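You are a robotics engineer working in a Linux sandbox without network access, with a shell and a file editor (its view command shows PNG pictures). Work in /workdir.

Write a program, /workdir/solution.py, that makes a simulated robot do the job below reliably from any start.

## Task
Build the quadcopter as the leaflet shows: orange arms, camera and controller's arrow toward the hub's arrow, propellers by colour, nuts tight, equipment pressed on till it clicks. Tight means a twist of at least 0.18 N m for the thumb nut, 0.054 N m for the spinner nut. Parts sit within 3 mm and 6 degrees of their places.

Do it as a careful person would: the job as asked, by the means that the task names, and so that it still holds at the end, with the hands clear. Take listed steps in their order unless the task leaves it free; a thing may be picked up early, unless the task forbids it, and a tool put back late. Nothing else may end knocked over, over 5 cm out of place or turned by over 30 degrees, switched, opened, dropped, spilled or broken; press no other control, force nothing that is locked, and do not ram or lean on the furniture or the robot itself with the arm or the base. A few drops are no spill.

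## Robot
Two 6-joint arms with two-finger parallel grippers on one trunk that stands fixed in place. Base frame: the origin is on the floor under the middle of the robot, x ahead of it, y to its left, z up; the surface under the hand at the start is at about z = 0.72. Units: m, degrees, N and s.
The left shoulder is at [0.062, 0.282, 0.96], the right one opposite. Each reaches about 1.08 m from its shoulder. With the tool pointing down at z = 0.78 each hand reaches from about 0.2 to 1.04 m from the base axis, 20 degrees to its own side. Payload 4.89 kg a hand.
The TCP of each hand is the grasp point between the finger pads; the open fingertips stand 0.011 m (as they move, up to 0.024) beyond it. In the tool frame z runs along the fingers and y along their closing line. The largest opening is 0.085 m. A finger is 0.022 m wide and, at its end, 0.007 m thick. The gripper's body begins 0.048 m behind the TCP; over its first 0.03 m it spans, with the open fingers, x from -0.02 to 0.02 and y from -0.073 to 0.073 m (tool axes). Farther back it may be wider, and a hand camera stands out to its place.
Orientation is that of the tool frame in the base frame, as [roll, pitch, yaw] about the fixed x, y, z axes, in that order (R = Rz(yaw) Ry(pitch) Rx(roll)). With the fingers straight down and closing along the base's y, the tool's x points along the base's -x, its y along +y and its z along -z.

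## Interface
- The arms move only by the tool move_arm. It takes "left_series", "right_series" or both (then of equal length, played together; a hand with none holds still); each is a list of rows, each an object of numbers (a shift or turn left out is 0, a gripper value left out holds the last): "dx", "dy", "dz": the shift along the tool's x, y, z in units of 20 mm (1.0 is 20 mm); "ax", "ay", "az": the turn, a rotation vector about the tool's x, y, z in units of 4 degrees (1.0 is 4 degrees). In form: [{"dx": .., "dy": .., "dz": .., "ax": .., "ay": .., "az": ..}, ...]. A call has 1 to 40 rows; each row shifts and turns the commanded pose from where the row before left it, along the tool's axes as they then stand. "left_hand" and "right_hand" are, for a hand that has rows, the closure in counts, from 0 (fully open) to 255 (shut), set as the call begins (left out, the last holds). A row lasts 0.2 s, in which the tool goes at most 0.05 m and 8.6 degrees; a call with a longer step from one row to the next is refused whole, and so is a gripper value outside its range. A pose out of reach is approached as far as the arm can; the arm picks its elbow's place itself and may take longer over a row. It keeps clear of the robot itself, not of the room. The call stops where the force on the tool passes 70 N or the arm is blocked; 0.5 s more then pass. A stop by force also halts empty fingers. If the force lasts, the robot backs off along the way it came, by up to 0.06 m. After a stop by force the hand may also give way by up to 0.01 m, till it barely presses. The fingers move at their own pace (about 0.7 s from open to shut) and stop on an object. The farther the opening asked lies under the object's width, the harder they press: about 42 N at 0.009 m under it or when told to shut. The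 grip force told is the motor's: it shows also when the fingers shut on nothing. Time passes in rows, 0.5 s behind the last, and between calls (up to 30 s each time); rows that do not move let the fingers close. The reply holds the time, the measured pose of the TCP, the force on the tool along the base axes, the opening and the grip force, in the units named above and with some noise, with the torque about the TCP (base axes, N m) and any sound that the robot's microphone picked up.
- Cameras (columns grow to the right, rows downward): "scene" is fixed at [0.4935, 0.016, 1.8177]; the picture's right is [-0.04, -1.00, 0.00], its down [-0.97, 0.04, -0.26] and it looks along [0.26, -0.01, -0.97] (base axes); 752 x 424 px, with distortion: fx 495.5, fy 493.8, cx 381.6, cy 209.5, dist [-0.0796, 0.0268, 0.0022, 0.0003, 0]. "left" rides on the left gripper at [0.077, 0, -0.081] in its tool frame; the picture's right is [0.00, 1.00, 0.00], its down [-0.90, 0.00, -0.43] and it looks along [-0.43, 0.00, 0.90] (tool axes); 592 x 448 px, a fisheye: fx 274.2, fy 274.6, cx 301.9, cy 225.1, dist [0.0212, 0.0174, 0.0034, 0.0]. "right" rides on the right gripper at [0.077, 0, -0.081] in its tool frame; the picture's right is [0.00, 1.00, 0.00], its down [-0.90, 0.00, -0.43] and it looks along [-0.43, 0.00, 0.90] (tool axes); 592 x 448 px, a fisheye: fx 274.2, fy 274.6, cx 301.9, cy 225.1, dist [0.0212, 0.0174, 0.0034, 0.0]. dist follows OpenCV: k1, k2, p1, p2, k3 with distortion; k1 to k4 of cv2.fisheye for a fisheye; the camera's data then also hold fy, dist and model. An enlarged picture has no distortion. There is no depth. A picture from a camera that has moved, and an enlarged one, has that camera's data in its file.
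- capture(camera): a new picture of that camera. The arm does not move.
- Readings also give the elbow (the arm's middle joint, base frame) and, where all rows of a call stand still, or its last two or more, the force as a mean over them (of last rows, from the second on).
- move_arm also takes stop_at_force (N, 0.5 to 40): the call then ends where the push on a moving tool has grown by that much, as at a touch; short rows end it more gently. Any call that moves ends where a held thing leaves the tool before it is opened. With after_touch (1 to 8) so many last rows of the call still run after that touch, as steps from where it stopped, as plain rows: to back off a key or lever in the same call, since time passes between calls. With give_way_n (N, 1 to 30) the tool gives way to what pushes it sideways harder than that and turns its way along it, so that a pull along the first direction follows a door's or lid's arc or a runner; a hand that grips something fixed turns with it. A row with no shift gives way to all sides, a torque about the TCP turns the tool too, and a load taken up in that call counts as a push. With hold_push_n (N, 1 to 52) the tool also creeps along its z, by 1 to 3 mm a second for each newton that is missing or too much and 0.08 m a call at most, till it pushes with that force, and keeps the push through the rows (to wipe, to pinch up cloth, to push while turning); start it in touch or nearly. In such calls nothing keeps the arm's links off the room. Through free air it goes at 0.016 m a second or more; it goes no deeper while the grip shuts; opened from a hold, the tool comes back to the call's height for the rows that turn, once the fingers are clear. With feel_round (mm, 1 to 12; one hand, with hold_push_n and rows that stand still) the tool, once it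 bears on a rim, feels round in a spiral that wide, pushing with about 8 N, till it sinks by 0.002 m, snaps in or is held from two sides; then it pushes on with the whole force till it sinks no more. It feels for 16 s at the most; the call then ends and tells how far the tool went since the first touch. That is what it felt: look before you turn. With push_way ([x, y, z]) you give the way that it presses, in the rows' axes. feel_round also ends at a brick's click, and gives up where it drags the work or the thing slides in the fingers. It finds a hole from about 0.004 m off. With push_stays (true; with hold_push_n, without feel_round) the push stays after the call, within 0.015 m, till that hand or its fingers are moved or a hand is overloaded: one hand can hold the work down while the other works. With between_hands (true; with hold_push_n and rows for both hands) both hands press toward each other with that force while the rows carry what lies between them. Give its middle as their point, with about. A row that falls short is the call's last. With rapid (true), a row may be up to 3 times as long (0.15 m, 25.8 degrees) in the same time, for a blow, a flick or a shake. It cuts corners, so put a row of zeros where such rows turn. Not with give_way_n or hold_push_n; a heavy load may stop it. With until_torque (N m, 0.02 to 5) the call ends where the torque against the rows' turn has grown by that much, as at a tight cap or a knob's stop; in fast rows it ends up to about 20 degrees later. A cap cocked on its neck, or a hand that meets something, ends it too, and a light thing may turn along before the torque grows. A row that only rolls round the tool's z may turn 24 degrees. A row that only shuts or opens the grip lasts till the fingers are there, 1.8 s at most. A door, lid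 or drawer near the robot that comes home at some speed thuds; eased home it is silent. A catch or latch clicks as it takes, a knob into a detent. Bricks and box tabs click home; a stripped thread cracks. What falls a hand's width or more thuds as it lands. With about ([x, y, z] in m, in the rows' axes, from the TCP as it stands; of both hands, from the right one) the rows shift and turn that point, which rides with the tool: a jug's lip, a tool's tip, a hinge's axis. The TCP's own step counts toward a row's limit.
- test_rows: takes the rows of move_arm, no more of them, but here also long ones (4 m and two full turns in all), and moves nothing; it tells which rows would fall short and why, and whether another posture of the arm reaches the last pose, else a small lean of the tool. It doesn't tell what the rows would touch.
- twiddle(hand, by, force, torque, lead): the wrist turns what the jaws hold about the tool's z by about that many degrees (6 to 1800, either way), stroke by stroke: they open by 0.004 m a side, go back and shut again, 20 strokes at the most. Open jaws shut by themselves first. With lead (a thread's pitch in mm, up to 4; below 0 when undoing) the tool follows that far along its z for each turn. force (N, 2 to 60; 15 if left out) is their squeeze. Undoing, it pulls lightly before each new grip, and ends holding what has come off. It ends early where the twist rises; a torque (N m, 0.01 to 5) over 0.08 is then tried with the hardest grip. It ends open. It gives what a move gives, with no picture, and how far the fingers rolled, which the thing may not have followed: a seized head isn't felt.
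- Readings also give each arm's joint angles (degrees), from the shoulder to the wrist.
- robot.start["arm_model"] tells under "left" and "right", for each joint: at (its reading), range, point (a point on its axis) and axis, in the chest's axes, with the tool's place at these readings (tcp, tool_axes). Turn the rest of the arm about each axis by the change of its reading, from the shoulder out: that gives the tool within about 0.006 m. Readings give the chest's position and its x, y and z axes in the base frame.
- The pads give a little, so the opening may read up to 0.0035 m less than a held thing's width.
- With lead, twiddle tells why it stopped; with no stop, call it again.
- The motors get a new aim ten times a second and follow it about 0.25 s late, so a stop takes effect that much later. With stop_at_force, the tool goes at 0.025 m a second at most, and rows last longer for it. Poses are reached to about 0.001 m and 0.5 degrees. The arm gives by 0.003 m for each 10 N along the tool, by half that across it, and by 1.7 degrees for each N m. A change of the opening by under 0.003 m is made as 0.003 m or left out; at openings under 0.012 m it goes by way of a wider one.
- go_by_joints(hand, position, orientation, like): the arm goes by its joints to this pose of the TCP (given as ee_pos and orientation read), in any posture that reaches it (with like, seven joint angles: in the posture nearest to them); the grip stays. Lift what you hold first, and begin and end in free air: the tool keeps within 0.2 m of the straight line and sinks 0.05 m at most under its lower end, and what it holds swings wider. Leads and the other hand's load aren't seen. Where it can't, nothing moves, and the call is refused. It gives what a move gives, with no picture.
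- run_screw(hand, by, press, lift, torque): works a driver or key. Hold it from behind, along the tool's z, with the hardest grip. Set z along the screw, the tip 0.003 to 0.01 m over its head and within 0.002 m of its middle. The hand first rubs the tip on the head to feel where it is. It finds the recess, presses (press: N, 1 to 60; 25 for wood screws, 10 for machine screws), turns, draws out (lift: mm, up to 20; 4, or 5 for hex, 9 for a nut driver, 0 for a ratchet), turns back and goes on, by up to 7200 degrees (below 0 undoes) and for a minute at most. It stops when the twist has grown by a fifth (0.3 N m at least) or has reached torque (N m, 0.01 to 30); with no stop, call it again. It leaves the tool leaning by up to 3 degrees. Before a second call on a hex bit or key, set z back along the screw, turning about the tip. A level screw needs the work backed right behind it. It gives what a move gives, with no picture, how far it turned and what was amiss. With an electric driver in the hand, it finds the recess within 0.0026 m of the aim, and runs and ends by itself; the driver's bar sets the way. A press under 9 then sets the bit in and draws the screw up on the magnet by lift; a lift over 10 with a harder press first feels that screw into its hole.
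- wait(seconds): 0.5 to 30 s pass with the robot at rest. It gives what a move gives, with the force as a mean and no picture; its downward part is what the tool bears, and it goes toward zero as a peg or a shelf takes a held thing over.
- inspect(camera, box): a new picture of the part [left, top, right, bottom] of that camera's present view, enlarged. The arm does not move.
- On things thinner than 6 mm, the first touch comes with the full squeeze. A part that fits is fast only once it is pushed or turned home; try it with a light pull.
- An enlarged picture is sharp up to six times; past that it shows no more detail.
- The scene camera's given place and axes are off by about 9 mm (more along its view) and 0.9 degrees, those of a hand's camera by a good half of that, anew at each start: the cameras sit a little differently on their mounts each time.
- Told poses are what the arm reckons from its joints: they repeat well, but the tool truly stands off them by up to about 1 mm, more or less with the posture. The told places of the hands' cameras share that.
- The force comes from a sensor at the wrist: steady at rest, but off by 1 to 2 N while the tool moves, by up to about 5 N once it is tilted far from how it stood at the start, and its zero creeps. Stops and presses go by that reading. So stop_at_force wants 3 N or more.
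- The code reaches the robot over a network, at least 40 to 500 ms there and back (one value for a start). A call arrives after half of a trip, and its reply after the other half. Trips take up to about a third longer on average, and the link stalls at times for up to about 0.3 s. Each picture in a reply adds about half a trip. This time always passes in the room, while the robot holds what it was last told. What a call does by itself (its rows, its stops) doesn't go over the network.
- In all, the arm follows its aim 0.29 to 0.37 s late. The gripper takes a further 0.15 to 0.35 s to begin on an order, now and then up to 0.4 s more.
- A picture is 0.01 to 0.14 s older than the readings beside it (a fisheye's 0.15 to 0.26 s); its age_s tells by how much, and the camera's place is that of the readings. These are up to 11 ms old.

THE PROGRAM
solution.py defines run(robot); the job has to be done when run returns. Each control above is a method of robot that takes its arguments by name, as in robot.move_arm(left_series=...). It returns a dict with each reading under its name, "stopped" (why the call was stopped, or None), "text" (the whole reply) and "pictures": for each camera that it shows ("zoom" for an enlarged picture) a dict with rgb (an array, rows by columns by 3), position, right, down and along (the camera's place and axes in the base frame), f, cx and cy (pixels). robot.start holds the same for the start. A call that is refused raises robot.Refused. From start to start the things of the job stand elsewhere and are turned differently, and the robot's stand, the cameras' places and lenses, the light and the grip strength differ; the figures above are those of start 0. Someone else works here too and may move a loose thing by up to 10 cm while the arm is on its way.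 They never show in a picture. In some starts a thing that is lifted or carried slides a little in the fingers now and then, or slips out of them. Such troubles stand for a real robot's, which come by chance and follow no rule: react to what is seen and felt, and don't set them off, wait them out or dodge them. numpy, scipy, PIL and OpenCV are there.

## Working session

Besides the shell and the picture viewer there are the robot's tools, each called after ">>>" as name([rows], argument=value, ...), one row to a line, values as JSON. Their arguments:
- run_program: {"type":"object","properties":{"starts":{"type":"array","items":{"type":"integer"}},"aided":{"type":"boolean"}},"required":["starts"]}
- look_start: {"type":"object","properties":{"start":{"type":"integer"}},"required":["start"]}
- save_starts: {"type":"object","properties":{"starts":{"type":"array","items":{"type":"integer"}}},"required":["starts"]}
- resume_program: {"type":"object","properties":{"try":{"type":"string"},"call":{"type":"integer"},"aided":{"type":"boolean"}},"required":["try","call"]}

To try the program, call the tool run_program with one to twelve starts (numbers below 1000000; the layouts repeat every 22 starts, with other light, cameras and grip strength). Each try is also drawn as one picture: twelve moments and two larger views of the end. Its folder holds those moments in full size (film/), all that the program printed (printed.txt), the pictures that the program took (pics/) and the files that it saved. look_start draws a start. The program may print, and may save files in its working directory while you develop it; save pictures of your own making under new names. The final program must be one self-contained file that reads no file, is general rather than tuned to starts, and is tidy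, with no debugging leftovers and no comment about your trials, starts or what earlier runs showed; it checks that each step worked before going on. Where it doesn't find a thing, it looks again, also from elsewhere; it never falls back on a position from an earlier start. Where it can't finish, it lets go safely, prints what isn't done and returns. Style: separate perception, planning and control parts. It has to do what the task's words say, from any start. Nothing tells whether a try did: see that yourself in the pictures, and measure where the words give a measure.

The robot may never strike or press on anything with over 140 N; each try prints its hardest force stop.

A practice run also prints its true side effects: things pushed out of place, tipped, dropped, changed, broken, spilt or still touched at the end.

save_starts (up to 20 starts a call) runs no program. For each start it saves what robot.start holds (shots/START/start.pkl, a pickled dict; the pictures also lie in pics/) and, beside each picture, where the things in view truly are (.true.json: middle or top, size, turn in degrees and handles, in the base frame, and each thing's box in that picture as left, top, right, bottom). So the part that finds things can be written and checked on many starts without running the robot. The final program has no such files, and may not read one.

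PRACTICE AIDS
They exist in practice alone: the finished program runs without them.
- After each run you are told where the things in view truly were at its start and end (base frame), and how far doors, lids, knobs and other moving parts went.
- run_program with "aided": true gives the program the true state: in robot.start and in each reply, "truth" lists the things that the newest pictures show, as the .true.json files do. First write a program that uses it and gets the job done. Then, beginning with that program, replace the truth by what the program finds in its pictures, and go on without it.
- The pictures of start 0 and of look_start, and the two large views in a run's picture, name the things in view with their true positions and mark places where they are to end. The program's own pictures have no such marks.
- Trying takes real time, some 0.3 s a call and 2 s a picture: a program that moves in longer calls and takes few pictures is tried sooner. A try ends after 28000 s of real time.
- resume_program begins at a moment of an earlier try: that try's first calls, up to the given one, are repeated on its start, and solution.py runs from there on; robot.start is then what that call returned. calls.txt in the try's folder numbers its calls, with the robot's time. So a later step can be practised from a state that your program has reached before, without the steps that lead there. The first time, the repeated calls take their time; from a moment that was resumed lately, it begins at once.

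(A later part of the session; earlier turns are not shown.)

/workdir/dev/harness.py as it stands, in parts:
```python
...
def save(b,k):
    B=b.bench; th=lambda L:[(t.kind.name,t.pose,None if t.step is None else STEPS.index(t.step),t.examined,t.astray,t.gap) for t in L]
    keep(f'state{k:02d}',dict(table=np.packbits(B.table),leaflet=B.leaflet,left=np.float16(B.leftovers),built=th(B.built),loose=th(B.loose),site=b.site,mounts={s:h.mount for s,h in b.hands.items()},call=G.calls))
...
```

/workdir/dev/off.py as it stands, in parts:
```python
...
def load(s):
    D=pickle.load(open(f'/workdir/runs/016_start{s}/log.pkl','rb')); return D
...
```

>>> run_program(starts=[96,97,101,102,104,109])

```text
start 96: the program ran to its end; ended at 2720 s after 750 calls; force stops 0; side effects: none; picture: runs/035_start96/film.png
truly, at the start (base frame, m): quadcopter hub middle [0.724, 0.126, 0.743], turned -132.0 degrees; motor arm middle [0.743, 0.252, 0.755], turned 176.0 degrees; motor arm middle [0.751, 0.371, 0.755], turned 176.0 degrees; motor arm middle [0.524, 0.237, 0.748], turned 71.0 degrees; motor arm middle [0.642, 0.503, 0.748], turned -136.0 degrees; top deck middle [0.994, 0.373, 0.737], turned -87.0 degrees; small propeller middle [0.689, -0.108, 0.725], turned 151.0 degrees; small propeller middle [0.824, -0.213, 0.725], turned -3.0 degrees; small propeller middle [0.666, -0.237, 0.725], turned -82.0 degrees; small propeller middle [0.771, -0.331, 0.725], turned 54.0 degrees; thumb nut middle [0.916, 0.21, 0.726], turned 106.0 degrees; flight controller middle [0.835, -0.004, 0.727], turned -86.0 degrees; small battery middle [0.618, -0.363, 0.731], turned 21.0 degrees; nose camera middle [0.917, -0.285, 0.731], turned 150.0 degrees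; snap canopy middle [0.949, -0.145, 0.734], turned -3.0 degrees; compass mast middle [0.864, -0.077, 0.734], turned 171.0 degrees
truly, at the end (base frame, m): quadcopter hub middle [0.569, 0.003, 0.744], turned -45.0 degrees; motor arm middle [0.568, -0.075, 0.755], turned -92.0 degrees; motor arm middle [0.491, 0.006, 0.755], turned 177.0 degrees; motor arm middle [0.569, 0.082, 0.755], turned 90.0 degrees; motor arm middle [0.648, 0.002, 0.755], turned -1.0 degrees; top deck middle [0.573, 0.009, 0.757], turned -44.0 degrees; small propeller middle [0.445, 0.007, 0.776], turned 88.0 degrees; small propeller middle [0.566, -0.121, 0.776], turned 31.0 degrees; small propeller middle [0.694, 0.002, 0.776], turned -91.0 degrees; small propeller middle [0.569, 0.128, 0.776], turned 0.0 degrees; thumb nut middle [0.569, 0.003, 0.759], turned 45.0 degrees; flight controller middle [0.538, -0.028, 0.76], turned -44.0 degrees; small battery middle [0.605, 0.041, 0.764], turned 136.0 degrees; nose camera middle [0.509, -0.059, 0.764], turned -44.0 degrees; snap canopy middle [0.552, -0.013, 0.767], turned -44.0 degrees; compass mast middle [0.636, 0.074, 0.779], turned 162.0 degrees
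Step 2: the orange arm slipped out of the fingers.
Step 8: the fingers did not close on the white propeller as they should.

start 97: the program ran to its end; ended at 2681 s after 751 calls; force stops 0; side effects: none; picture: runs/035_start97/film.png
truly, at the start (base frame, m): quadcopter hub middle [0.709, -0.125, 0.743], turned 65.0 degrees; motor arm middle [0.647, -0.005, 0.748], turned -177.0 degrees; motor arm middle [0.51, 0.282, 0.748], turned -38.0 degrees; motor arm middle [0.638, 0.137, 0.748], turned -3.0 degrees; motor arm middle [0.701, 0.305, 0.755], turned 180.0 degrees; top deck middle [0.903, 0.337, 0.736], turned -65.0 degrees; small propeller middle [0.557, -0.2, 0.725], turned -115.0 degrees; small propeller middle [0.597, -0.414, 0.725], turned 167.0 degrees; small propeller middle [0.783, -0.264, 0.725], turned -25.0 degrees; small propeller middle [0.771, -0.533, 0.725], turned -144.0 degrees; thumb nut middle [0.841, 0.058, 0.726], turned -95.0 degrees; flight controller middle [0.882, -0.238, 0.727], turned 177.0 degrees; small battery middle [0.858, -0.038, 0.731], turned 13.0 degrees; nose camera middle [1.04, -0.373, 0.731], turned -138.0 degrees; snap canopy middle [0.966, -0.474, 0.734], turned -128.0 degrees; compass mast middle [0.686, 0.066, 0.734], turned -95.0 degrees
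truly, at the end (base frame, m): quadcopter hub middle [0.529, -0.199, 0.744], turned -153.0 degrees; motor arm middle [0.454, -0.176, 0.755], turned 163.0 degrees; motor arm middle [0.551, -0.124, 0.755], turned 74.0 degrees; motor arm middle [0.604, -0.223, 0.755], turned -17.0 degrees; motor arm middle [0.505, -0.274, 0.755], turned -108.0 degrees; top deck middle [0.532, -0.205, 0.757], turned -151.0 degrees; small propeller middle [0.491, -0.318, 0.776], turned 162.0 degrees; small propeller middle [0.41, -0.163, 0.776], turned -107.0 degrees; small propeller middle [0.564, -0.08, 0.776], turned -17.0 degrees; small propeller middle [0.648, -0.236, 0.776], turned -106.0 degrees; thumb nut middle [0.529, -0.199, 0.759], turned 146.0 degrees; small battery middle [0.554, -0.245, 0.764], turned -151.0 degrees; nose camera middle [0.486, -0.124, 0.764], turned -151.0 degrees; snap canopy middle [0.517, -0.179, 0.767], turned -151.0 degrees; compass mast middle [0.576, -0.284, 0.779], turned -18.0 degrees; spinner nut middle [0.648, -0.236, 0.793], turned 39.0 degrees

start 101: the program ran to its end; ended at 936 s after 361 calls; force stops 0; side effects: quad deck is still touched; quad thumb nut is still touched; picture: runs/035_start101/film.png
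truly, at the start (base frame, m): quadcopter hub middle [0.777, -0.073, 0.743], turned -93.0 degrees; motor arm middle [0.631, 0.004, 0.748], turned 26.0 degrees; motor arm middle [0.762, 0.235, 0.755], turned -177.0 degrees; motor arm middle [0.765, 0.175, 0.755], turned -177.0 degrees; motor arm middle [0.759, 0.295, 0.755], turned -177.0 degrees; top deck middle [0.903, 0.153, 0.74], turned 178.0 degrees; small propeller middle [0.825, -0.224, 0.725], turned 173.0 degrees; small propeller middle [0.737, -0.415, 0.725], turned -17.0 degrees; small propeller middle [0.703, -0.317, 0.725], turned 180.0 degrees; small propeller middle [0.729, -0.488, 0.725], turned -7.0 degrees; thumb nut middle [0.891, -0.106, 0.726], turned -20.0 degrees; flight controller middle [0.943, -0.326, 0.727], turned -89.0 degrees; small battery middle [1.087, -0.465, 0.731], turned -139.0 degrees; nose camera middle [1.028, -0.435, 0.731], turned -177.0 degrees; snap canopy middle [0.956, -0.55, 0.734], turned -120.0 degrees; compass mast middle [0.817, -0.289, 0.734], turned 2.0 degrees
truly, at the end (base frame, m): quadcopter hub middle [0.483, 0.058, 0.744], turned -174.0 degrees; motor arm middle [0.423, 0.108, 0.756], turned 138.0 degrees; motor arm middle [0.533, 0.118, 0.756], turned 49.0 degrees; motor arm middle [0.545, 0.009, 0.756], turned -37.0 degrees; motor arm middle [0.434, -0.003, 0.756], turned -129.0 degrees; top deck middle [0.484, 0.051, 0.757], turned -174.0 degrees; small propeller middle [0.824, -0.23, 0.725], turned 178.0 degrees; small propeller middle [0.737, -0.415, 0.725], turned -17.0 degrees; small propeller middle [0.703, -0.319, 0.725], turned -180.0 degrees; small propeller middle [0.729, -0.488, 0.725], turned -7.0 degrees; thumb nut middle [0.483, 0.058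, 0.765], turned -1.0 degrees; flight controller middle [0.943, -0.326, 0.727], turned -89.0 degrees; small battery middle [1.087, -0.465, 0.731], turned -139.0 degrees; nose camera middle [1.028, -0.435, 0.731], turned -177.0 degrees; snap canopy middle [0.956, -0.55, 0.734], turned -120.0 degrees; compass mast middle [0.817, -0.289, 0.734], turned 2.0 degrees
Step 4: the thumb nut is no longer between the fingers.
Step 4: the right hand did not get where it should.
Step 4: something lies where the thumb nut was to be put.
Step 4: something lies where the thumb nut was to be put.
Step 4: something lies where the thumb nut was to be put.
Step 4: something lies where the thumb nut was to be put.
Step 4: something lies where the thumb nut was to be put.
Step 4: something lies where the thumb nut was to be put.
Step 4: something lies where the thumb nut was to be put.
Step 4: something lies where the thumb nut was to be put.
Step 4: something lies where the thumb nut was to be put.
Step 4: something lies where the thumb nut was to be put.
Step 4: something lies where the thumb nut was to be put.
Step 4: something lies where the thumb nut was to be put.
Finishing: something lies where the thumb nut was to be put.
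Finishing: something lies where the thumb nut was to be put.
Finishing: something lies where the thumb nut was to be put.
Finishing: something lies where the thumb nut was to be put.
Not done: thumb nut (step 4), camera (step 5), battery (step 5), controller (step 5), canopy (step 6), mast (step 7), green propeller (step 8), green propeller (step 8), white propeller (step 8), white propeller (step 8), spinner nut (step 9), spinner nut (step 9), spinner nut (step 9), spinner nut (step 9).

start 102: the program ran to its end; ended at 2743 s after 729 calls; force stops 0; side effects: none; picture: runs/035_start102/film.png
truly, at the start (base frame, m): quadcopter hub middle [0.752, 0.081, 0.743], turned -106.0 degrees; motor arm middle [0.735, 0.238, 0.755], turned -171.0 degrees; motor arm middle [0.54, 0.303, 0.748], turned -83.0 degrees; motor arm middle [0.725, 0.297, 0.755], turned -171.0 degrees; motor arm middle [0.706, 0.415, 0.755], turned -171.0 degrees; top deck middle [0.94, 0.387, 0.734], turned -5.0 degrees; small propeller middle [0.644, -0.085, 0.725], turned 170.0 degrees; small propeller middle [0.649, -0.184, 0.725], turned 20.0 degrees; small propeller middle [0.705, -0.29, 0.725], turned 28.0 degrees; small propeller middle [0.756, -0.406, 0.725], turned 34.0 degrees; thumb nut middle [0.881, 0.092, 0.726], turned -31.0 degrees; flight controller middle [0.777, -0.134, 0.727], turned -175.0 degrees; small battery middle [1.046, -0.279, 0.731], turned -135.0 degrees; nose camera middle [0.916, -0.281, 0.731], turned 5.0 degrees; snap canopy middle [1.048, -0.38, 0.734], turned 117.0 degrees; compass mast middle [0.768, -0.044, 0.734], turned -80.0 degrees
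truly, at the end (base frame, m): quadcopter hub middle [0.523, -0.019, 0.743], turned -30.0 degrees; motor arm middle [0.447, -0.038, 0.755], turned -166.0 degrees; motor arm middle [0.542, -0.095, 0.755], turned -76.0 degrees; motor arm middle [0.502, 0.056, 0.755], turned 106.0 degrees; motor arm middle [0.598, 0.001, 0.755], turned 15.0 degrees; top deck middle [0.525, -0.013, 0.757], turned -29.0 degrees; small propeller middle [0.402, -0.05, 0.776], turned -75.0 degrees; small propeller middle [0.554, -0.139, 0.776], turned 14.0 degrees; small propeller middle [0.643, 0.012, 0.776], turned 105.0 degrees; small propeller middle [0.489, 0.1, 0.776], turned 16.0 degrees; thumb nut middle [0.523, -0.019, 0.759], turned -77.0 degrees; small battery middle [0.547, 0.027, 0.764], turned 151.0 degrees; nose camera middle [0.481, -0.095, 0.764], turned -29.0 degrees; snap canopy middle [0.511, -0.04, 0.767], turned 152.0 degrees; compass mast middle [0.569, 0.066, 0.779], turned 1.0 degrees; spinner nut middle [0.553, -0.14, 0.793], turned -42.0 degrees

start 104: the program ran to its end; ended at 2494 s after 727 calls; force stops 0; side effects: none; picture: runs/035_start104/film.png
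truly, at the start (base frame, m): quadcopter hub middle [0.823, -0.126, 0.743], turned -8.0 degrees; motor arm middle [0.701, 0.125, 0.748], turned -173.0 degrees; motor arm middle [0.603, 0.318, 0.748], turned -56.0 degrees; motor arm middle [0.751, 0.185, 0.755], turned 180.0 degrees; motor arm middle [0.751, 0.305, 0.755], turned 180.0 degrees; top deck middle [0.903, 0.273, 0.74], turned 165.0 degrees; small propeller middle [0.694, -0.249, 0.725], turned 178.0 degrees; small propeller middle [0.678, -0.426, 0.725], turned -1.0 degrees; small propeller middle [0.66, -0.351, 0.725], turned 14.0 degrees; small propeller middle [0.738, -0.535, 0.725], turned 43.0 degrees; thumb nut middle [0.831, 0.036, 0.726], turned -176.0 degrees; flight controller middle [0.903, -0.233, 0.727], turned 124.0 degrees; small battery middle [1.038, -0.334, 0.731], turned 84.0 degrees; nose camera middle [0.904, -0.301, 0.731], turned -65.0 degrees; snap canopy middle [0.972, -0.52, 0.734], turned -39.0 degrees; compass mast middle [0.753, 0.029, 0.734], turned 46.0 degrees
truly, at the end (base frame, m): quadcopter hub middle [0.539, -0.021, 0.744], turned 179.0 degrees; motor arm middle [0.485, 0.036, 0.755], turned 135.0 degrees; motor arm middle [0.596, 0.034, 0.755], turned 45.0 degrees; motor arm middle [0.594, -0.077, 0.755], turned -45.0 degrees; motor arm middle [0.483, -0.075, 0.755], turned -135.0 degrees; top deck middle [0.54, -0.027, 0.757], turned -180.0 degrees; small propeller middle [0.629, 0.067, 0.776], turned 135.0 degrees; small propeller middle [0.453, 0.069, 0.776], turned 45.0 degrees; small propeller middle [0.451, -0.107, 0.776], turned -45.0 degrees; small propeller middle [0.627, -0.11, 0.776], turned 45.0 degrees; thumb nut middle [0.539, -0.021, 0.759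], turned 120.0 degrees; small battery middle [0.54, -0.073, 0.764], turned -180.0 degrees; nose camera middle [0.539, 0.066, 0.764], turned -179.0 degrees; snap canopy middle [0.54, 0.003, 0.767], turned 0.0 degrees; compass mast middle [0.541, -0.118, 0.779], turned 170.0 degrees; spinner nut middle [0.453, 0.069, 0.793], turned -55.0 degrees
Step 5: the battery is not where it was seen.

start 109: the program ran to its end; ended at 3108 s after 844 calls; force stops 0; side effects: none; picture: runs/035_start109/film.png
truly, at the start (base frame, m): quadcopter hub middle [0.834, 0.02, 0.743], turned -146.0 degrees; motor arm middle [0.618, 0.174, 0.748], turned -22.0 degrees; motor arm middle [0.5, 0.254, 0.748], turned 69.0 degrees; motor arm middle [0.691, 0.294, 0.748], turned 83.0 degrees; motor arm middle [0.616, 0.446, 0.748], turned -60.0 degrees; top deck middle [0.945, 0.379, 0.731], turned 100.0 degrees; small propeller middle [0.822, -0.172, 0.725], turned 10.0 degrees; small propeller middle [0.81, -0.303, 0.725], turned -8.0 degrees; small propeller middle [0.641, -0.145, 0.725], turned 21.0 degrees; small propeller middle [0.815, -0.401, 0.725], turned 87.0 degrees; thumb nut middle [0.897, 0.131, 0.726], turned 104.0 degrees; flight controller middle [0.904, -0.101, 0.727], turned 8.0 degrees; small battery middle [0.71, 0.01, 0.731], turned 167.0 degrees; nose camera middle [1.012, -0.373, 0.731], turned 83.0 degrees; snap canopy middle [1.077, -0.436, 0.734], turned -178.0 degrees; compass mast middle [0.798, -0.118, 0.734], turned -71.0 degrees
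truly, at the end (base frame, m): quadcopter hub middle [0.521, 0.002, 0.744], turned -4.0 degrees; motor arm middle [0.573, -0.056, 0.755], turned -47.0 degrees; motor arm middle [0.463, -0.052, 0.755], turned -136.0 degrees; motor arm middle [0.467, 0.059, 0.755], turned 134.0 degrees; motor arm middle [0.578, 0.055, 0.755], turned 44.0 degrees; top deck middle [0.521, 0.008, 0.757], turned -2.0 degrees; small propeller middle [0.612, 0.087, 0.776], turned -46.0 degrees; small propeller middle [0.605, -0.09, 0.776], turned 43.0 degrees; small propeller middle [0.43, -0.084, 0.776], turned -46.0 degrees; small propeller middle [0.435, 0.093, 0.776], turned -136.0 degrees; small battery middle [0.523, 0.054, 0.764], turned 179.0 degrees; nose camera middle [0.519, -0.085, 0.764], turned -2.0 degrees; snap canopy middle [0.52, -0.022, 0.767], turned -2.0 degrees; compass mast middle [0.524, 0.099, 0.779], turned -76.0 degrees; spinner nut middle [0.605, -0.09, 0.793], turned -12.0 degrees; spinner nut middle [0.435, 0.092, 0.793], turned 56.0 degrees
Step 6: the fingers did not close on the canopy as they should.
Step 9: the spinner nut is not where it was seen.
Step 9: the spinner nut is not where it was seen.
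```

```bash
cd /workdir; uptime; ps aux --sort=-%cpu | head -5 | cut -c1-160; grep -n twiddle runs/035_start101/calls.txt; sed -n '205,275p' runs/035_start101/calls.txt | tr '\n' ';'; ls runs/035_start101/ runs/035_start101/film; ls runs/035_start101/pics | tail -30 | tr '\n' ' '; ls -la --time-style=full-iso runs/035_start*/calls.txt runs/030_start*/calls.txt
```

```text
 02:46:23 up 21:17,  0 users,  load average: 0.32, 0.14, 0.12
USER       PID %CPU %MEM    VSZ   RSS TTY      STAT START   TIME COMMAND
root         1  0.6  0.3  67284 15008 ?        S<Ll Dec26   7:42 /process_api --firecracker-init --addr 0.0.0.0:2024 --max-ws-buffer-size 32768 --block-local-co
root     13089  0.2  0.0      0     0 ?        I    02:44   0:00 [kworker/0:1-virtio_vsock]
root     13078  0.1  0.0      0     0 ?        I    02:43   0:00 [kdamond.0]
222:222 591.3 s twiddle
205 521.1 s move_arm;206 528.0 s move_arm;207 528.1 s inspect;208 530.7 s move_arm;209 530.8 s inspect;210 532.8 s move_arm;211 534.1 s move_arm;212 536.1 s move_arm;213 537.8 s move_arm;214 537.9 s inspect;215 539.9 s move_arm;216 541.2 s move_arm;217 543.2 s move_arm;218 544.8 s move_arm;219 544.9 s inspect;220 546.8 s move_arm;221 549.0 s move_arm;222 591.3 s twiddle;223 593.4 s move_arm;224 595.8 s move_arm;225 600.4 s move_arm;226 602.0 s move_arm;227 602.0 s capture;228 604.5 s move_arm;229 604.6 s capture;230 606.4 s move_arm;231 606.5 s capture;232 608.9 s move_arm;233 609.0 s capture;234 611.4 s move_arm;235 611.5 s capture;236 614.1 s move_arm;237 615.7 s move_arm;238 615.8 s capture;239 618.2 s move_arm;240 618.3 s capture;241 620.1 s move_arm;242 620.2 s capture;243 622.7 s move_arm;244 622.8 s capture;245 625.2 s move_arm;246 625.3 s capture;247 627.9 s move_arm;248 646.8 s move_arm;249 647.0 s inspect;250 650.5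 s move_arm;251 650.6 s inspect;252 654.5 s move_arm;253 654.6 s inspect;254 669.4 s move_arm;255 669.5 s inspect;256 671.5 s move_arm;257 674.1 s move_arm;258 676.0 s move_arm;259 676.1 s inspect;260 678.1 s move_arm;261 684.4 s move_arm;262 686.0 s move_arm;263 686.1 s inspect;264 687.9 s move_arm;265 689.5 s move_arm;266 691.0 s move_arm;267 693.8 s move_arm;268 696.4 s move_arm;269 696.5 s inspect;270 698.3 s move_arm;271 703.5 s move_arm;272 705.1 s move_arm;273 707.8 s move_arm;274 711.4 s move_arm;275 711.5 s inspect;runs/035_start101/:
calls.txt
film
film.png
pics
printed.txt
solution.py

runs/035_start101/film:
00_0s.png
01_25s.png
02_70s.png
03_142s.png
04_184s.png
05_229s.png
06_289s.png
07_359s.png
08_460s.png
09_623s.png
10_784s.png
11_936s.png
315_zoom.json 315_zoom.png 321_zoom.json 321_zoom.png 327_zoom.json 327_zoom.png 334_zoom.json 334_zoom.png 340_zoom.json 340_zoom.png 347_zoom.json 347_zoom.png 353_zoom.json 353_zoom.png 359_zoom.json 359_zoom.png 366_zoom.json 366_zoom.png 372_zoom.json 372_zoom.png 378_zoom.json 378_zoom.png 385_zoom.json 385_zoom.png 391_zoom.json 391_zoom.png 397_zoom.json 397_zoom.png 404_zoom.json 404_zoom.png -rw-r--r-- 1 agent agent 18324 1970-01-01 00:00:00.000000000 +0000 runs/030_start20/calls.txt
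-rw-r--r-- 1 agent agent 17367 1970-01-01 00:00:00.000000000 +0000 runs/030_start21/calls.txt
-rw-r--r-- 1 agent agent 15905 1970-01-01 00:00:00.000000000 +0000 runs/030_start88/calls.txt
-rw-r--r-- 1 agent agent 17972 1970-01-01 00:00:00.000000000 +0000 runs/030_start89/calls.txt
-rw-r--r-- 1 agent agent 14265 1970-01-01 00:00:00.000000000 +0000 runs/030_start91/calls.txt
-rw-r--r-- 1 agent agent 14738 1970-01-01 00:00:00.000000000 +0000 runs/030_start92/calls.txt
-rw-r--r-- 1 agent agent  7320 1970-01-01 00:00:00.000000000 +0000 runs/035_start101/calls.txt
-rw-r--r-- 1 agent agent 15378 1970-01-01 00:00:00.000000000 +0000 runs/035_start102/calls.txt
-rw-r--r-- 1 agent agent 15274 1970-01-01 00:00:00.000000000 +0000 runs/035_start104/calls.txt
-rw-r--r-- 1 agent agent 17873 1970-01-01 00:00:00.000000000 +0000 runs/035_start109/calls.txt
-rw-r--r-- 1 agent agent 15807 1970-01-01 00:00:00.000000000 +0000 runs/035_start96/calls.txt
-rw-r--r-- 1 agent agent 15834 1970-01-01 00:00:00.000000000 +0000 runs/035_start97/calls.txt
```

View /workdir/runs/035_start101/film.png

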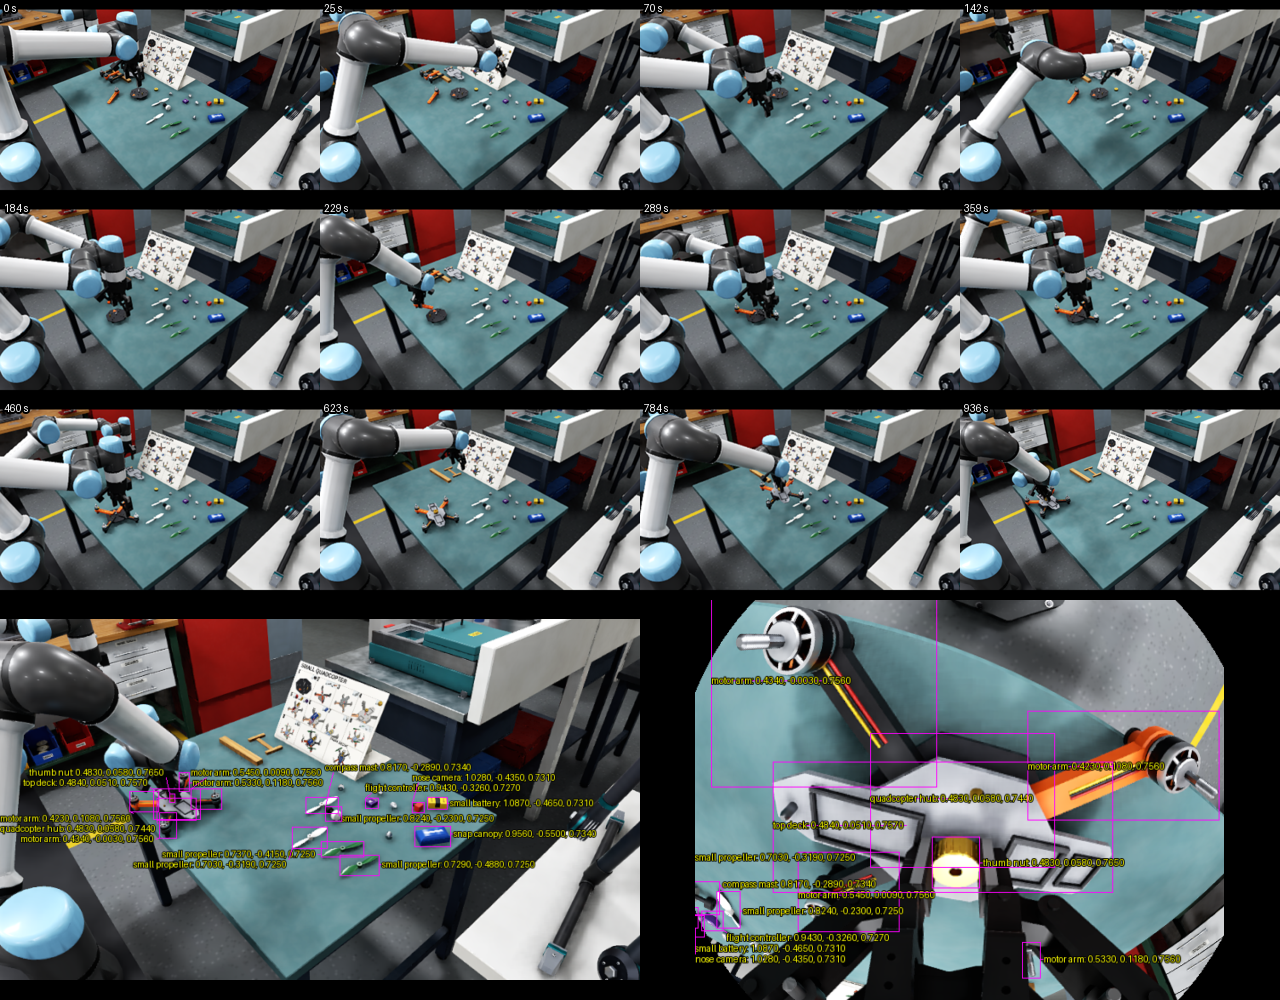

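```bash
cd /workdir; sed -n 533,580p src/h_build.py; cat src/dd_bench.py; grep -n "NUT\b\|SPINNER" src/bb_kinds.py src/b_parts.py; grep -n "class Thread" -A8 src/bb_kinds.py; grep -n "^THUMB_NUT" -A14 src/bb_kinds.py; ls runs/035_start101/pics | grep png | tr '\n' ' ' | cut -c700-1700
```

```text
    def do(self, step):
        """Does one step of the leaflet and checks it."""
        self.collect()
        if self.misses > 3 and step.number > 3:
            self.uncover(step.kind)
        if self.lost:
            self.survey()
        if not self.bench.part(step):
            (self.put_on if step.carrier else self.place_hub)(step)
        thing = self.bench.part(step)
        if not thing.examined:
            self.confirm(thing)
        if thing.gap:
            self.return_to(thing)
        self.misses, self.bad_grips = 0, []

    def finish(self):
        self.collect()
        for hand in self.hands.values():
            self.park(hand)

    def persist(self, task, name, tries):
        """Takes a task up again after each setback, refused call or unusable picture.  Tells whether it was done."""
        for _ in range(tries):
            try:
                task()
                return True
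            except (Setback, self.refused, ValueError) as setback:
                self.lost |= getattr(setback, 'lost', True)
                print(f'{name}: {setback}.')
        return False


def run(robot):
    builder = Builder(robot)
    for step in STEPS:
        if not builder.persist(functools.partial(builder.do, step), f'Step {step.number}', 14):
            break
    builder.persist(builder.finish, 'Finishing', 4)
    undone = STEPS[sum(thing.examined and not thing.gap for thing in builder.bench.built):]
    if undone:
        print('Not done: ' + ', '.join(f'{step.kind.name} (step {step.number})' for step in undone) + '.')


# ======================================================================================
# Perception: what is known of the bench
# ======================================================================================

SEEN, ALIKE, CLEAR, WELL_ALIKE = 0.17, 0.14, 0.2, 0.3


@dataclasses.dataclass(eq=False)
class Thing:
    """One part.

    step is set once it is built in.  examined: its pose comes from close pictures, or it was felt to be fast.
    astray: it lies on or against other things.  gap: how far over its seat a nut stands; 0 once it is tight.
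    """
    kind: Kind
    pose: np.ndarray
    step: Step = None
    examined: bool = False
    astray: bool = False
    gap: float = 0.0

    @property
    def body(self):
        return self.kind.shape, self.pose

    @property
    def middle(self):
        return carry(self.pose, self.kind.shape.middle)


def joined(things):
    """Some things as one shape, in the frame of the first."""
    if len(things) == 1:
        return things[0].kind.shape
    into_first = inverse(things[0].pose)
    return Shape([solid.moved(into_first @ thing.pose) for thing in things for solid in thing.kind.shape.solids])


class Bench:
    """The table, the leaflet, the wooden rests and the parts.  built lists the parts of the build, the hub first."""

    def __init__(self):
        self.table = self.leaflet = self.leftovers = None
        self.built, self.loose, self.mistaken = [], [], []

    def part(self, step):
        return next((thing for thing in self.built if thing.step is step), None)

    def bodies(self, *without):
        return [(LEAFLET, self.leaflet)] + [thing.body for thing in self.built + self.loose if thing not in without]

    def build_in(self, thing, step):
        self.loose.remove(thing)
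        self.built.append(thing)
        self.mistaken, thing.step = [], step

    def take_out(self, thing):
        self.built.remove(thing)
        self.loose.append(thing)
        thing.step, thing.gap = None, 0.0

    def take_stock(self, views):
        """Finds everything anew in pictures of the whole table.  Tells whether the leaflet and the build were found."""
        chart = Chart(views)
        leaflet = find_leaflet(chart)
        if leaflet is None:
            return False
        chart.cover(LEAFLET, leaflet)
        if self.built and not self.find_build(chart):
            return False
        self.loose, self.table, self.leaflet = [], chart.table, leaflet
        kinds = [step.kind for step in STEPS if not self.part(step)]
        kinds.sort(key=lambda kind: -len(kind.shape.from_above(np.eye(4), CELL)[0]))
        unclear = [kind for kind in kinds if not self.find_clear(chart, kind)]
        for kind in unclear:
            self.find_unclear(chart, kind)
        self.leftovers = chart.leftovers([thing.body for thing in self.built])
        for thing in self.loose:
            if thing.kind is DECK and thing.middle[2] > TABLE + 14 * MM:
                self.leftovers = np.maximum(self.leftovers, footprint(*thing.body) * 0.1 * MM)
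        return True

    def shunned(self, kind):
        return [place for other, place in self.mistaken if other is kind]

    def add(self, chart, thing):
        chart.cover(*thing.body)
        self.loose.append(thing)

    def find_clear(self, chart, kind):
        """Adds a part of a kind if the chart clearly shows one on the table.  Tells whether it does."""
        T, fit = find(chart, kind, self.shunned(kind))
        if fit > CLEAR:
            self.add(chart, Thing(kind, T))
        return fit > CLEAR

    def find_unclear(self, chart, kind):
        """Adds the best match for a kind that is left on the table, or a better one round the build or on its seat."""
        shunned = self.shunned(kind)
        T, fit = find(chart, kind, shunned)
        if T is None:
            self.mistaken = [(other, place) for other, place in self.mistaken if other is not kind]
        if self.built and fit < CLEAR:
            step, middle = STEPS[len(self.built)], self.built[0].middle
            seat = shift(0, 0, kind.touch) @ self.part(step.carrier).pose @ step.seat
            untried = step.kind is kind and all(length(place[:2] - seat[:2, 3]) > 15 * MM for place in shunned)
            views = nearest_views(chart.views, middle, 4)
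            free, free_fit = locate(views, kind, middle, 0.19, chart.covered, [seat] if untried else [])
            if free_fit > max(fit, ALIKE):
                return self.add(chart, Thing(kind, free, astray=True))
        if T is not None:
            self.add(chart, Thing(kind, T))

    def study(self, views, thing):
        """Finds how a loose part lies from close pictures; a part that is not there is struck off."""
        kind, others = thing.kind, self.bodies(thing)
        T, likes = identify(views, kind, thing.pose, others)
        if likes.min() < WELL_ALIKE or thing.astray:
            free, fit = locate(views, kind, thing.middle, kind.shape.radius + 15 * MM, others, [thing.pose])
            if fit > 1.5 * ALIKE:
                T, likes = max((T, likes), identify(views, kind, free, others), key=lambda found: found[1].mean())
                if fit > 1.3 * likes.mean():
                    return self.learn(thing, free, astray=True)
        if likes.min() > ALIKE or likes.mean() > WELL_ALIKE:
            return self.learn(thing, T, astray=False)
        self.loose.remove(thing)
        self.mistaken.append((kind, thing.middle))

    def learn(self, thing, T, astray):
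        """Notes a part's exact pose.  The wood that the deck rests on is no higher than its underside."""
        thing.pose, thing.examined, thing.astray = T, True, astray
        if thing.kind is DECK and tilt_of(T) < 30:
            near = grown(footprint(*thing.body), 22 * MM)
            under = T[2, 3] - TABLE - (cell_points(near)[:, :2] - T[:2, 3]) @ T[:2, 2] / T[2, 2]
            self.leftovers[near] = np.minimum(self.leftovers[near], np.maximum(under - 0.5 * MM, 0.1 * MM))

    def find_build(self, chart):
        """Looks for the build where it was, else all over the table.  Tells whether it was found."""
        shape, T = joined(self.built), self.built[0].pose
        slack = (3 * MM, 3 * MM, 0.4 * MM, 0.1, 0.1, 3)

        def follow(P):
            for reach in (12 * MM, 5 * MM):
                views = nearest_views(chart.views, P[:3, 3])
                P, fit = track(views, shape, P, slack, chart.covered, reach, reach / (2 * MM))
            return P, fit

        found, fit = follow(T)
        if fit < 2 * SEEN:
            places = sorted(guesses(chart, Kind('build', shape, 1, [], 0), ()), key=lambda guess: -guess[0])
            tries = [follow(P) for _, P in places if tilt_of(P) < 5]
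            found, fit = max(tries + [(found, fit)], key=lambda found: found[1])
        if fit > 2 * SEEN:
            self.correct(self.built, found @ inverse(T))
            chart.cover(shape, found)
        return fit > 2 * SEEN

    @staticmethod
    def correct(things, motion):
        for thing in things:
            thing.pose = motion @ thing.pose

    def sight_anchors(self, views, step, covers, reach):
        """Corrects the build's pose by the parts that show where a step's seat is.  Tells whether they are there.

        covers: bodies that may hide them.  The deck hides its carrier, so for it the arms stand in.
        """
        earlier = [thing for thing in self.built if thing.step is not step]
        anchors = earlier if step.kind is DECK else [self.part(step.carrier)]
        T, on_arm = anchors[0].pose, anchors[0].kind in (ORANGE_ARM, BLACK_ARM)
        others = covers + [thing.body for thing in earlier if thing not in anchors]
        slack = (2 * MM, 2 * MM, 0.4 * MM, 0.1, 0.1, 2)
        found, fit = track(views, joined(anchors), T, slack, others, reach, reach / (2 * MM))
        if fit > SEEN:
            riders = [thing for thing in self.built if not on_arm or step.carrier in (thing.step, thing.step.carrier)]
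            self.correct(riders, found @ inverse(T))
        return fit > SEEN

    def sits(self, views, thing):
        """Tells whether pictures show a built-in part on its seat, and corrects its pose."""
        kind, step, others = thing.kind, thing.step, self.bodies(thing)
        seats = self.part(step.carrier).pose @ shift(0, 0, thing.gap) @ step.seat @ np.array(kind.twins())
        seat = min(seats, key=lambda seat: angle_between(seat[:3, 0], thing.pose[:3, 0]))
        spins = step.carrier.kind in (ORANGE_ARM, BLACK_ARM)
        if spins:
            seat = hunt(views, kind.shape, seat, shifted(seat, 0, 1, yaws=range(-90, 90, 2)), others, MM)[0]
        T, fit = track(views, kind.shape, seat, (2 * MM, 2 * MM, 0.4 * MM, 0.4, 0.4, 4), others, 3 * MM, 6)
        if fit > SEEN and is_near(T, seat, 2.5 * MM, 5 if kind.fold and not spins else 180):
            thing.pose = T
            return True
        return False
src/bb_kinds.py:125:THUMB_NUT = Kind('thumb nut', thumb_nut_shape(), 0, pinches(25.5, 0, 12, ROUND, tips=(5,)) + end_pinches(12.8, 10),
src/bb_kinds.py:137:SPINNER = Kind('spinner nut', spinner_shape(), 0, pinches(18, 0, 11, ROUND, tips=(2,)) + end_pinches(21.8, 3),
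src/bb_kinds.py:160:        (4, THUMB_NUT, 0), (5, CAMERA, 81), (5, BATTERY, -52.5), (5, CONTROLLER, 44), (6, CANOPY, 23), (7, MAST, -98))]
src/bb_kinds.py:163:    spinners = [Step(9, SPINNER, arm, shift(97 * MM, 0, 62 * MM)) for arm in arms]
41:class Thread:
42-    """travel: from the first touch to the seat.  torque: what it is tightened with."""
43-    pitch: float
44-    travel: float
45-    torque: float
46-
47-
48-@dataclasses.dataclass(eq=False)
49-class Kind:
125:THUMB_NUT = Kind('thumb nut', thumb_nut_shape(), 0, pinches(25.5, 0, 12, ROUND, tips=(5,)) + end_pinches(12.8, 10),
126-                 16 * MM, thread=Thread(1.0 * MM, 5.7 * MM, 0.25))
127-CAMERA = Kind('camera', camera_shape(), 1, pinches(22, 0, 20, tips=(6,)) + pinches(28.8, 7, 18, (90, 270), 5.4)
128-              + end_pinches(21.8, 8), 7 * MM, snaps=True)
129-BATTERY = Kind('battery', battery_shape(), 2, pinches(30, 0, 20, tips=(6,)) + pinches(56, 0, 20, (90, 270))
130-               + end_pinches(21.8, 13), 7 * MM, 40 * MM, snaps=True)
131-CONTROLLER = Kind('controller', controller_shape(), 1, pinches(28, 0, 13, tips=(4.5,)) + pinches(28, 0, 13, (90, 270))
132-                  + end_pinches(14.8, 12), 7 * MM, snaps=True)
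133-CANOPY = Kind('canopy', canopy_shape(), 2, pinches(43.8, 0, 20, tips=(5,)), 20 * MM, 55 * MM, snaps=True)
134-MAST = Kind('mast', mast_shape(), 0, pinches(31, 39.8, 48.7, ROUND, tips=(38,)) + pinches(20.6, 0, 13.7, ROUND, rank=2)
135-            + end_pinches(51.9, 9), 15 * MM, snaps=True)
136-GREEN_PROPELLER, WHITE_PROPELLER = propeller_kind('green', -0.3), propeller_kind('white', 0.3)
137-SPINNER = Kind('spinner nut', spinner_shape(), 0, pinches(18, 0, 11, ROUND, tips=(2,)) + end_pinches(21.8, 3),
138-               12 * MM, thread=Thread(0.8 * MM, 4.85 * MM, 0.11))
139-
_zoom.png 172_zoom.png 176_zoom.png 183_zoom.png 185_zoom.png 188_zoom.png 192_zoom.png 195_zoom.png 197_zoom.png 204_zoom.png 206_zoom.png 208_zoom.png 211_zoom.png 215_zoom.png 218_zoom.png 220_zoom.png 227_zoom.png 229_zoom.png 231_zoom.png 235_zoom.png 239_zoom.png 242_zoom.png 244_zoom.png 249_zoom.png 255_zoom.png 264_left.png 266_left.png 268_left.png 270_left.png 272_left.png 275_right.png 277_right.png 279_right.png 282_right.png 284_right.png 287_zoom.png 289_zoom.png 291_zoom.png 294_zoom.png 298_zoom.png 302_zoom.png 308_zoom.png 315_zoom.png 321_zoom.png 327_zoom.png 334_zoom.png 340_zoom.png 347_zoom.png 353_zoom.png 359_zoom.png 366_zoom.png 372_zoom.png 378_zoom.png 385_zoom.png 391_zoom.png 397_zoom.png 404_zoom.png 
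```

```bash
cd /workdir; python3 - <<'E'
from PIL import Image
import json
names=['235','239','242','244','249','255','287','289']
ims=[Image.open(f'runs/035_start101/pics/{n}_zoom.png').convert('RGB').resize((400,400)) for n in names]
M=Image.new('RGB',(1600,800))
for k,i in enumerate(ims): M.paste(i,(400*(k%4),400*(k//4)))
M.save('/tmp/m.png')
for n in names: print(n,json.load(open(f'runs/035_start101/pics/{n}_zoom.json'))['position'])
E
cat > solution.py <<'E'
def run(robot):
    print(robot.start['text'])
E
```

```text
235 [0.816, -0.1245, 0.8995]
239 [0.8175, -0.1257, 0.8303]
242 [0.4786, -0.1836, 0.9114]
244 [0.4806, -0.1909, 0.8886]
249 [0.4874, -0.201, 0.8888]
255 [0.4936, -0.2117, 0.8882]
287 [0.5431, -0.1989, 0.932]
289 [0.5161, -0.1016, 0.9217]
```

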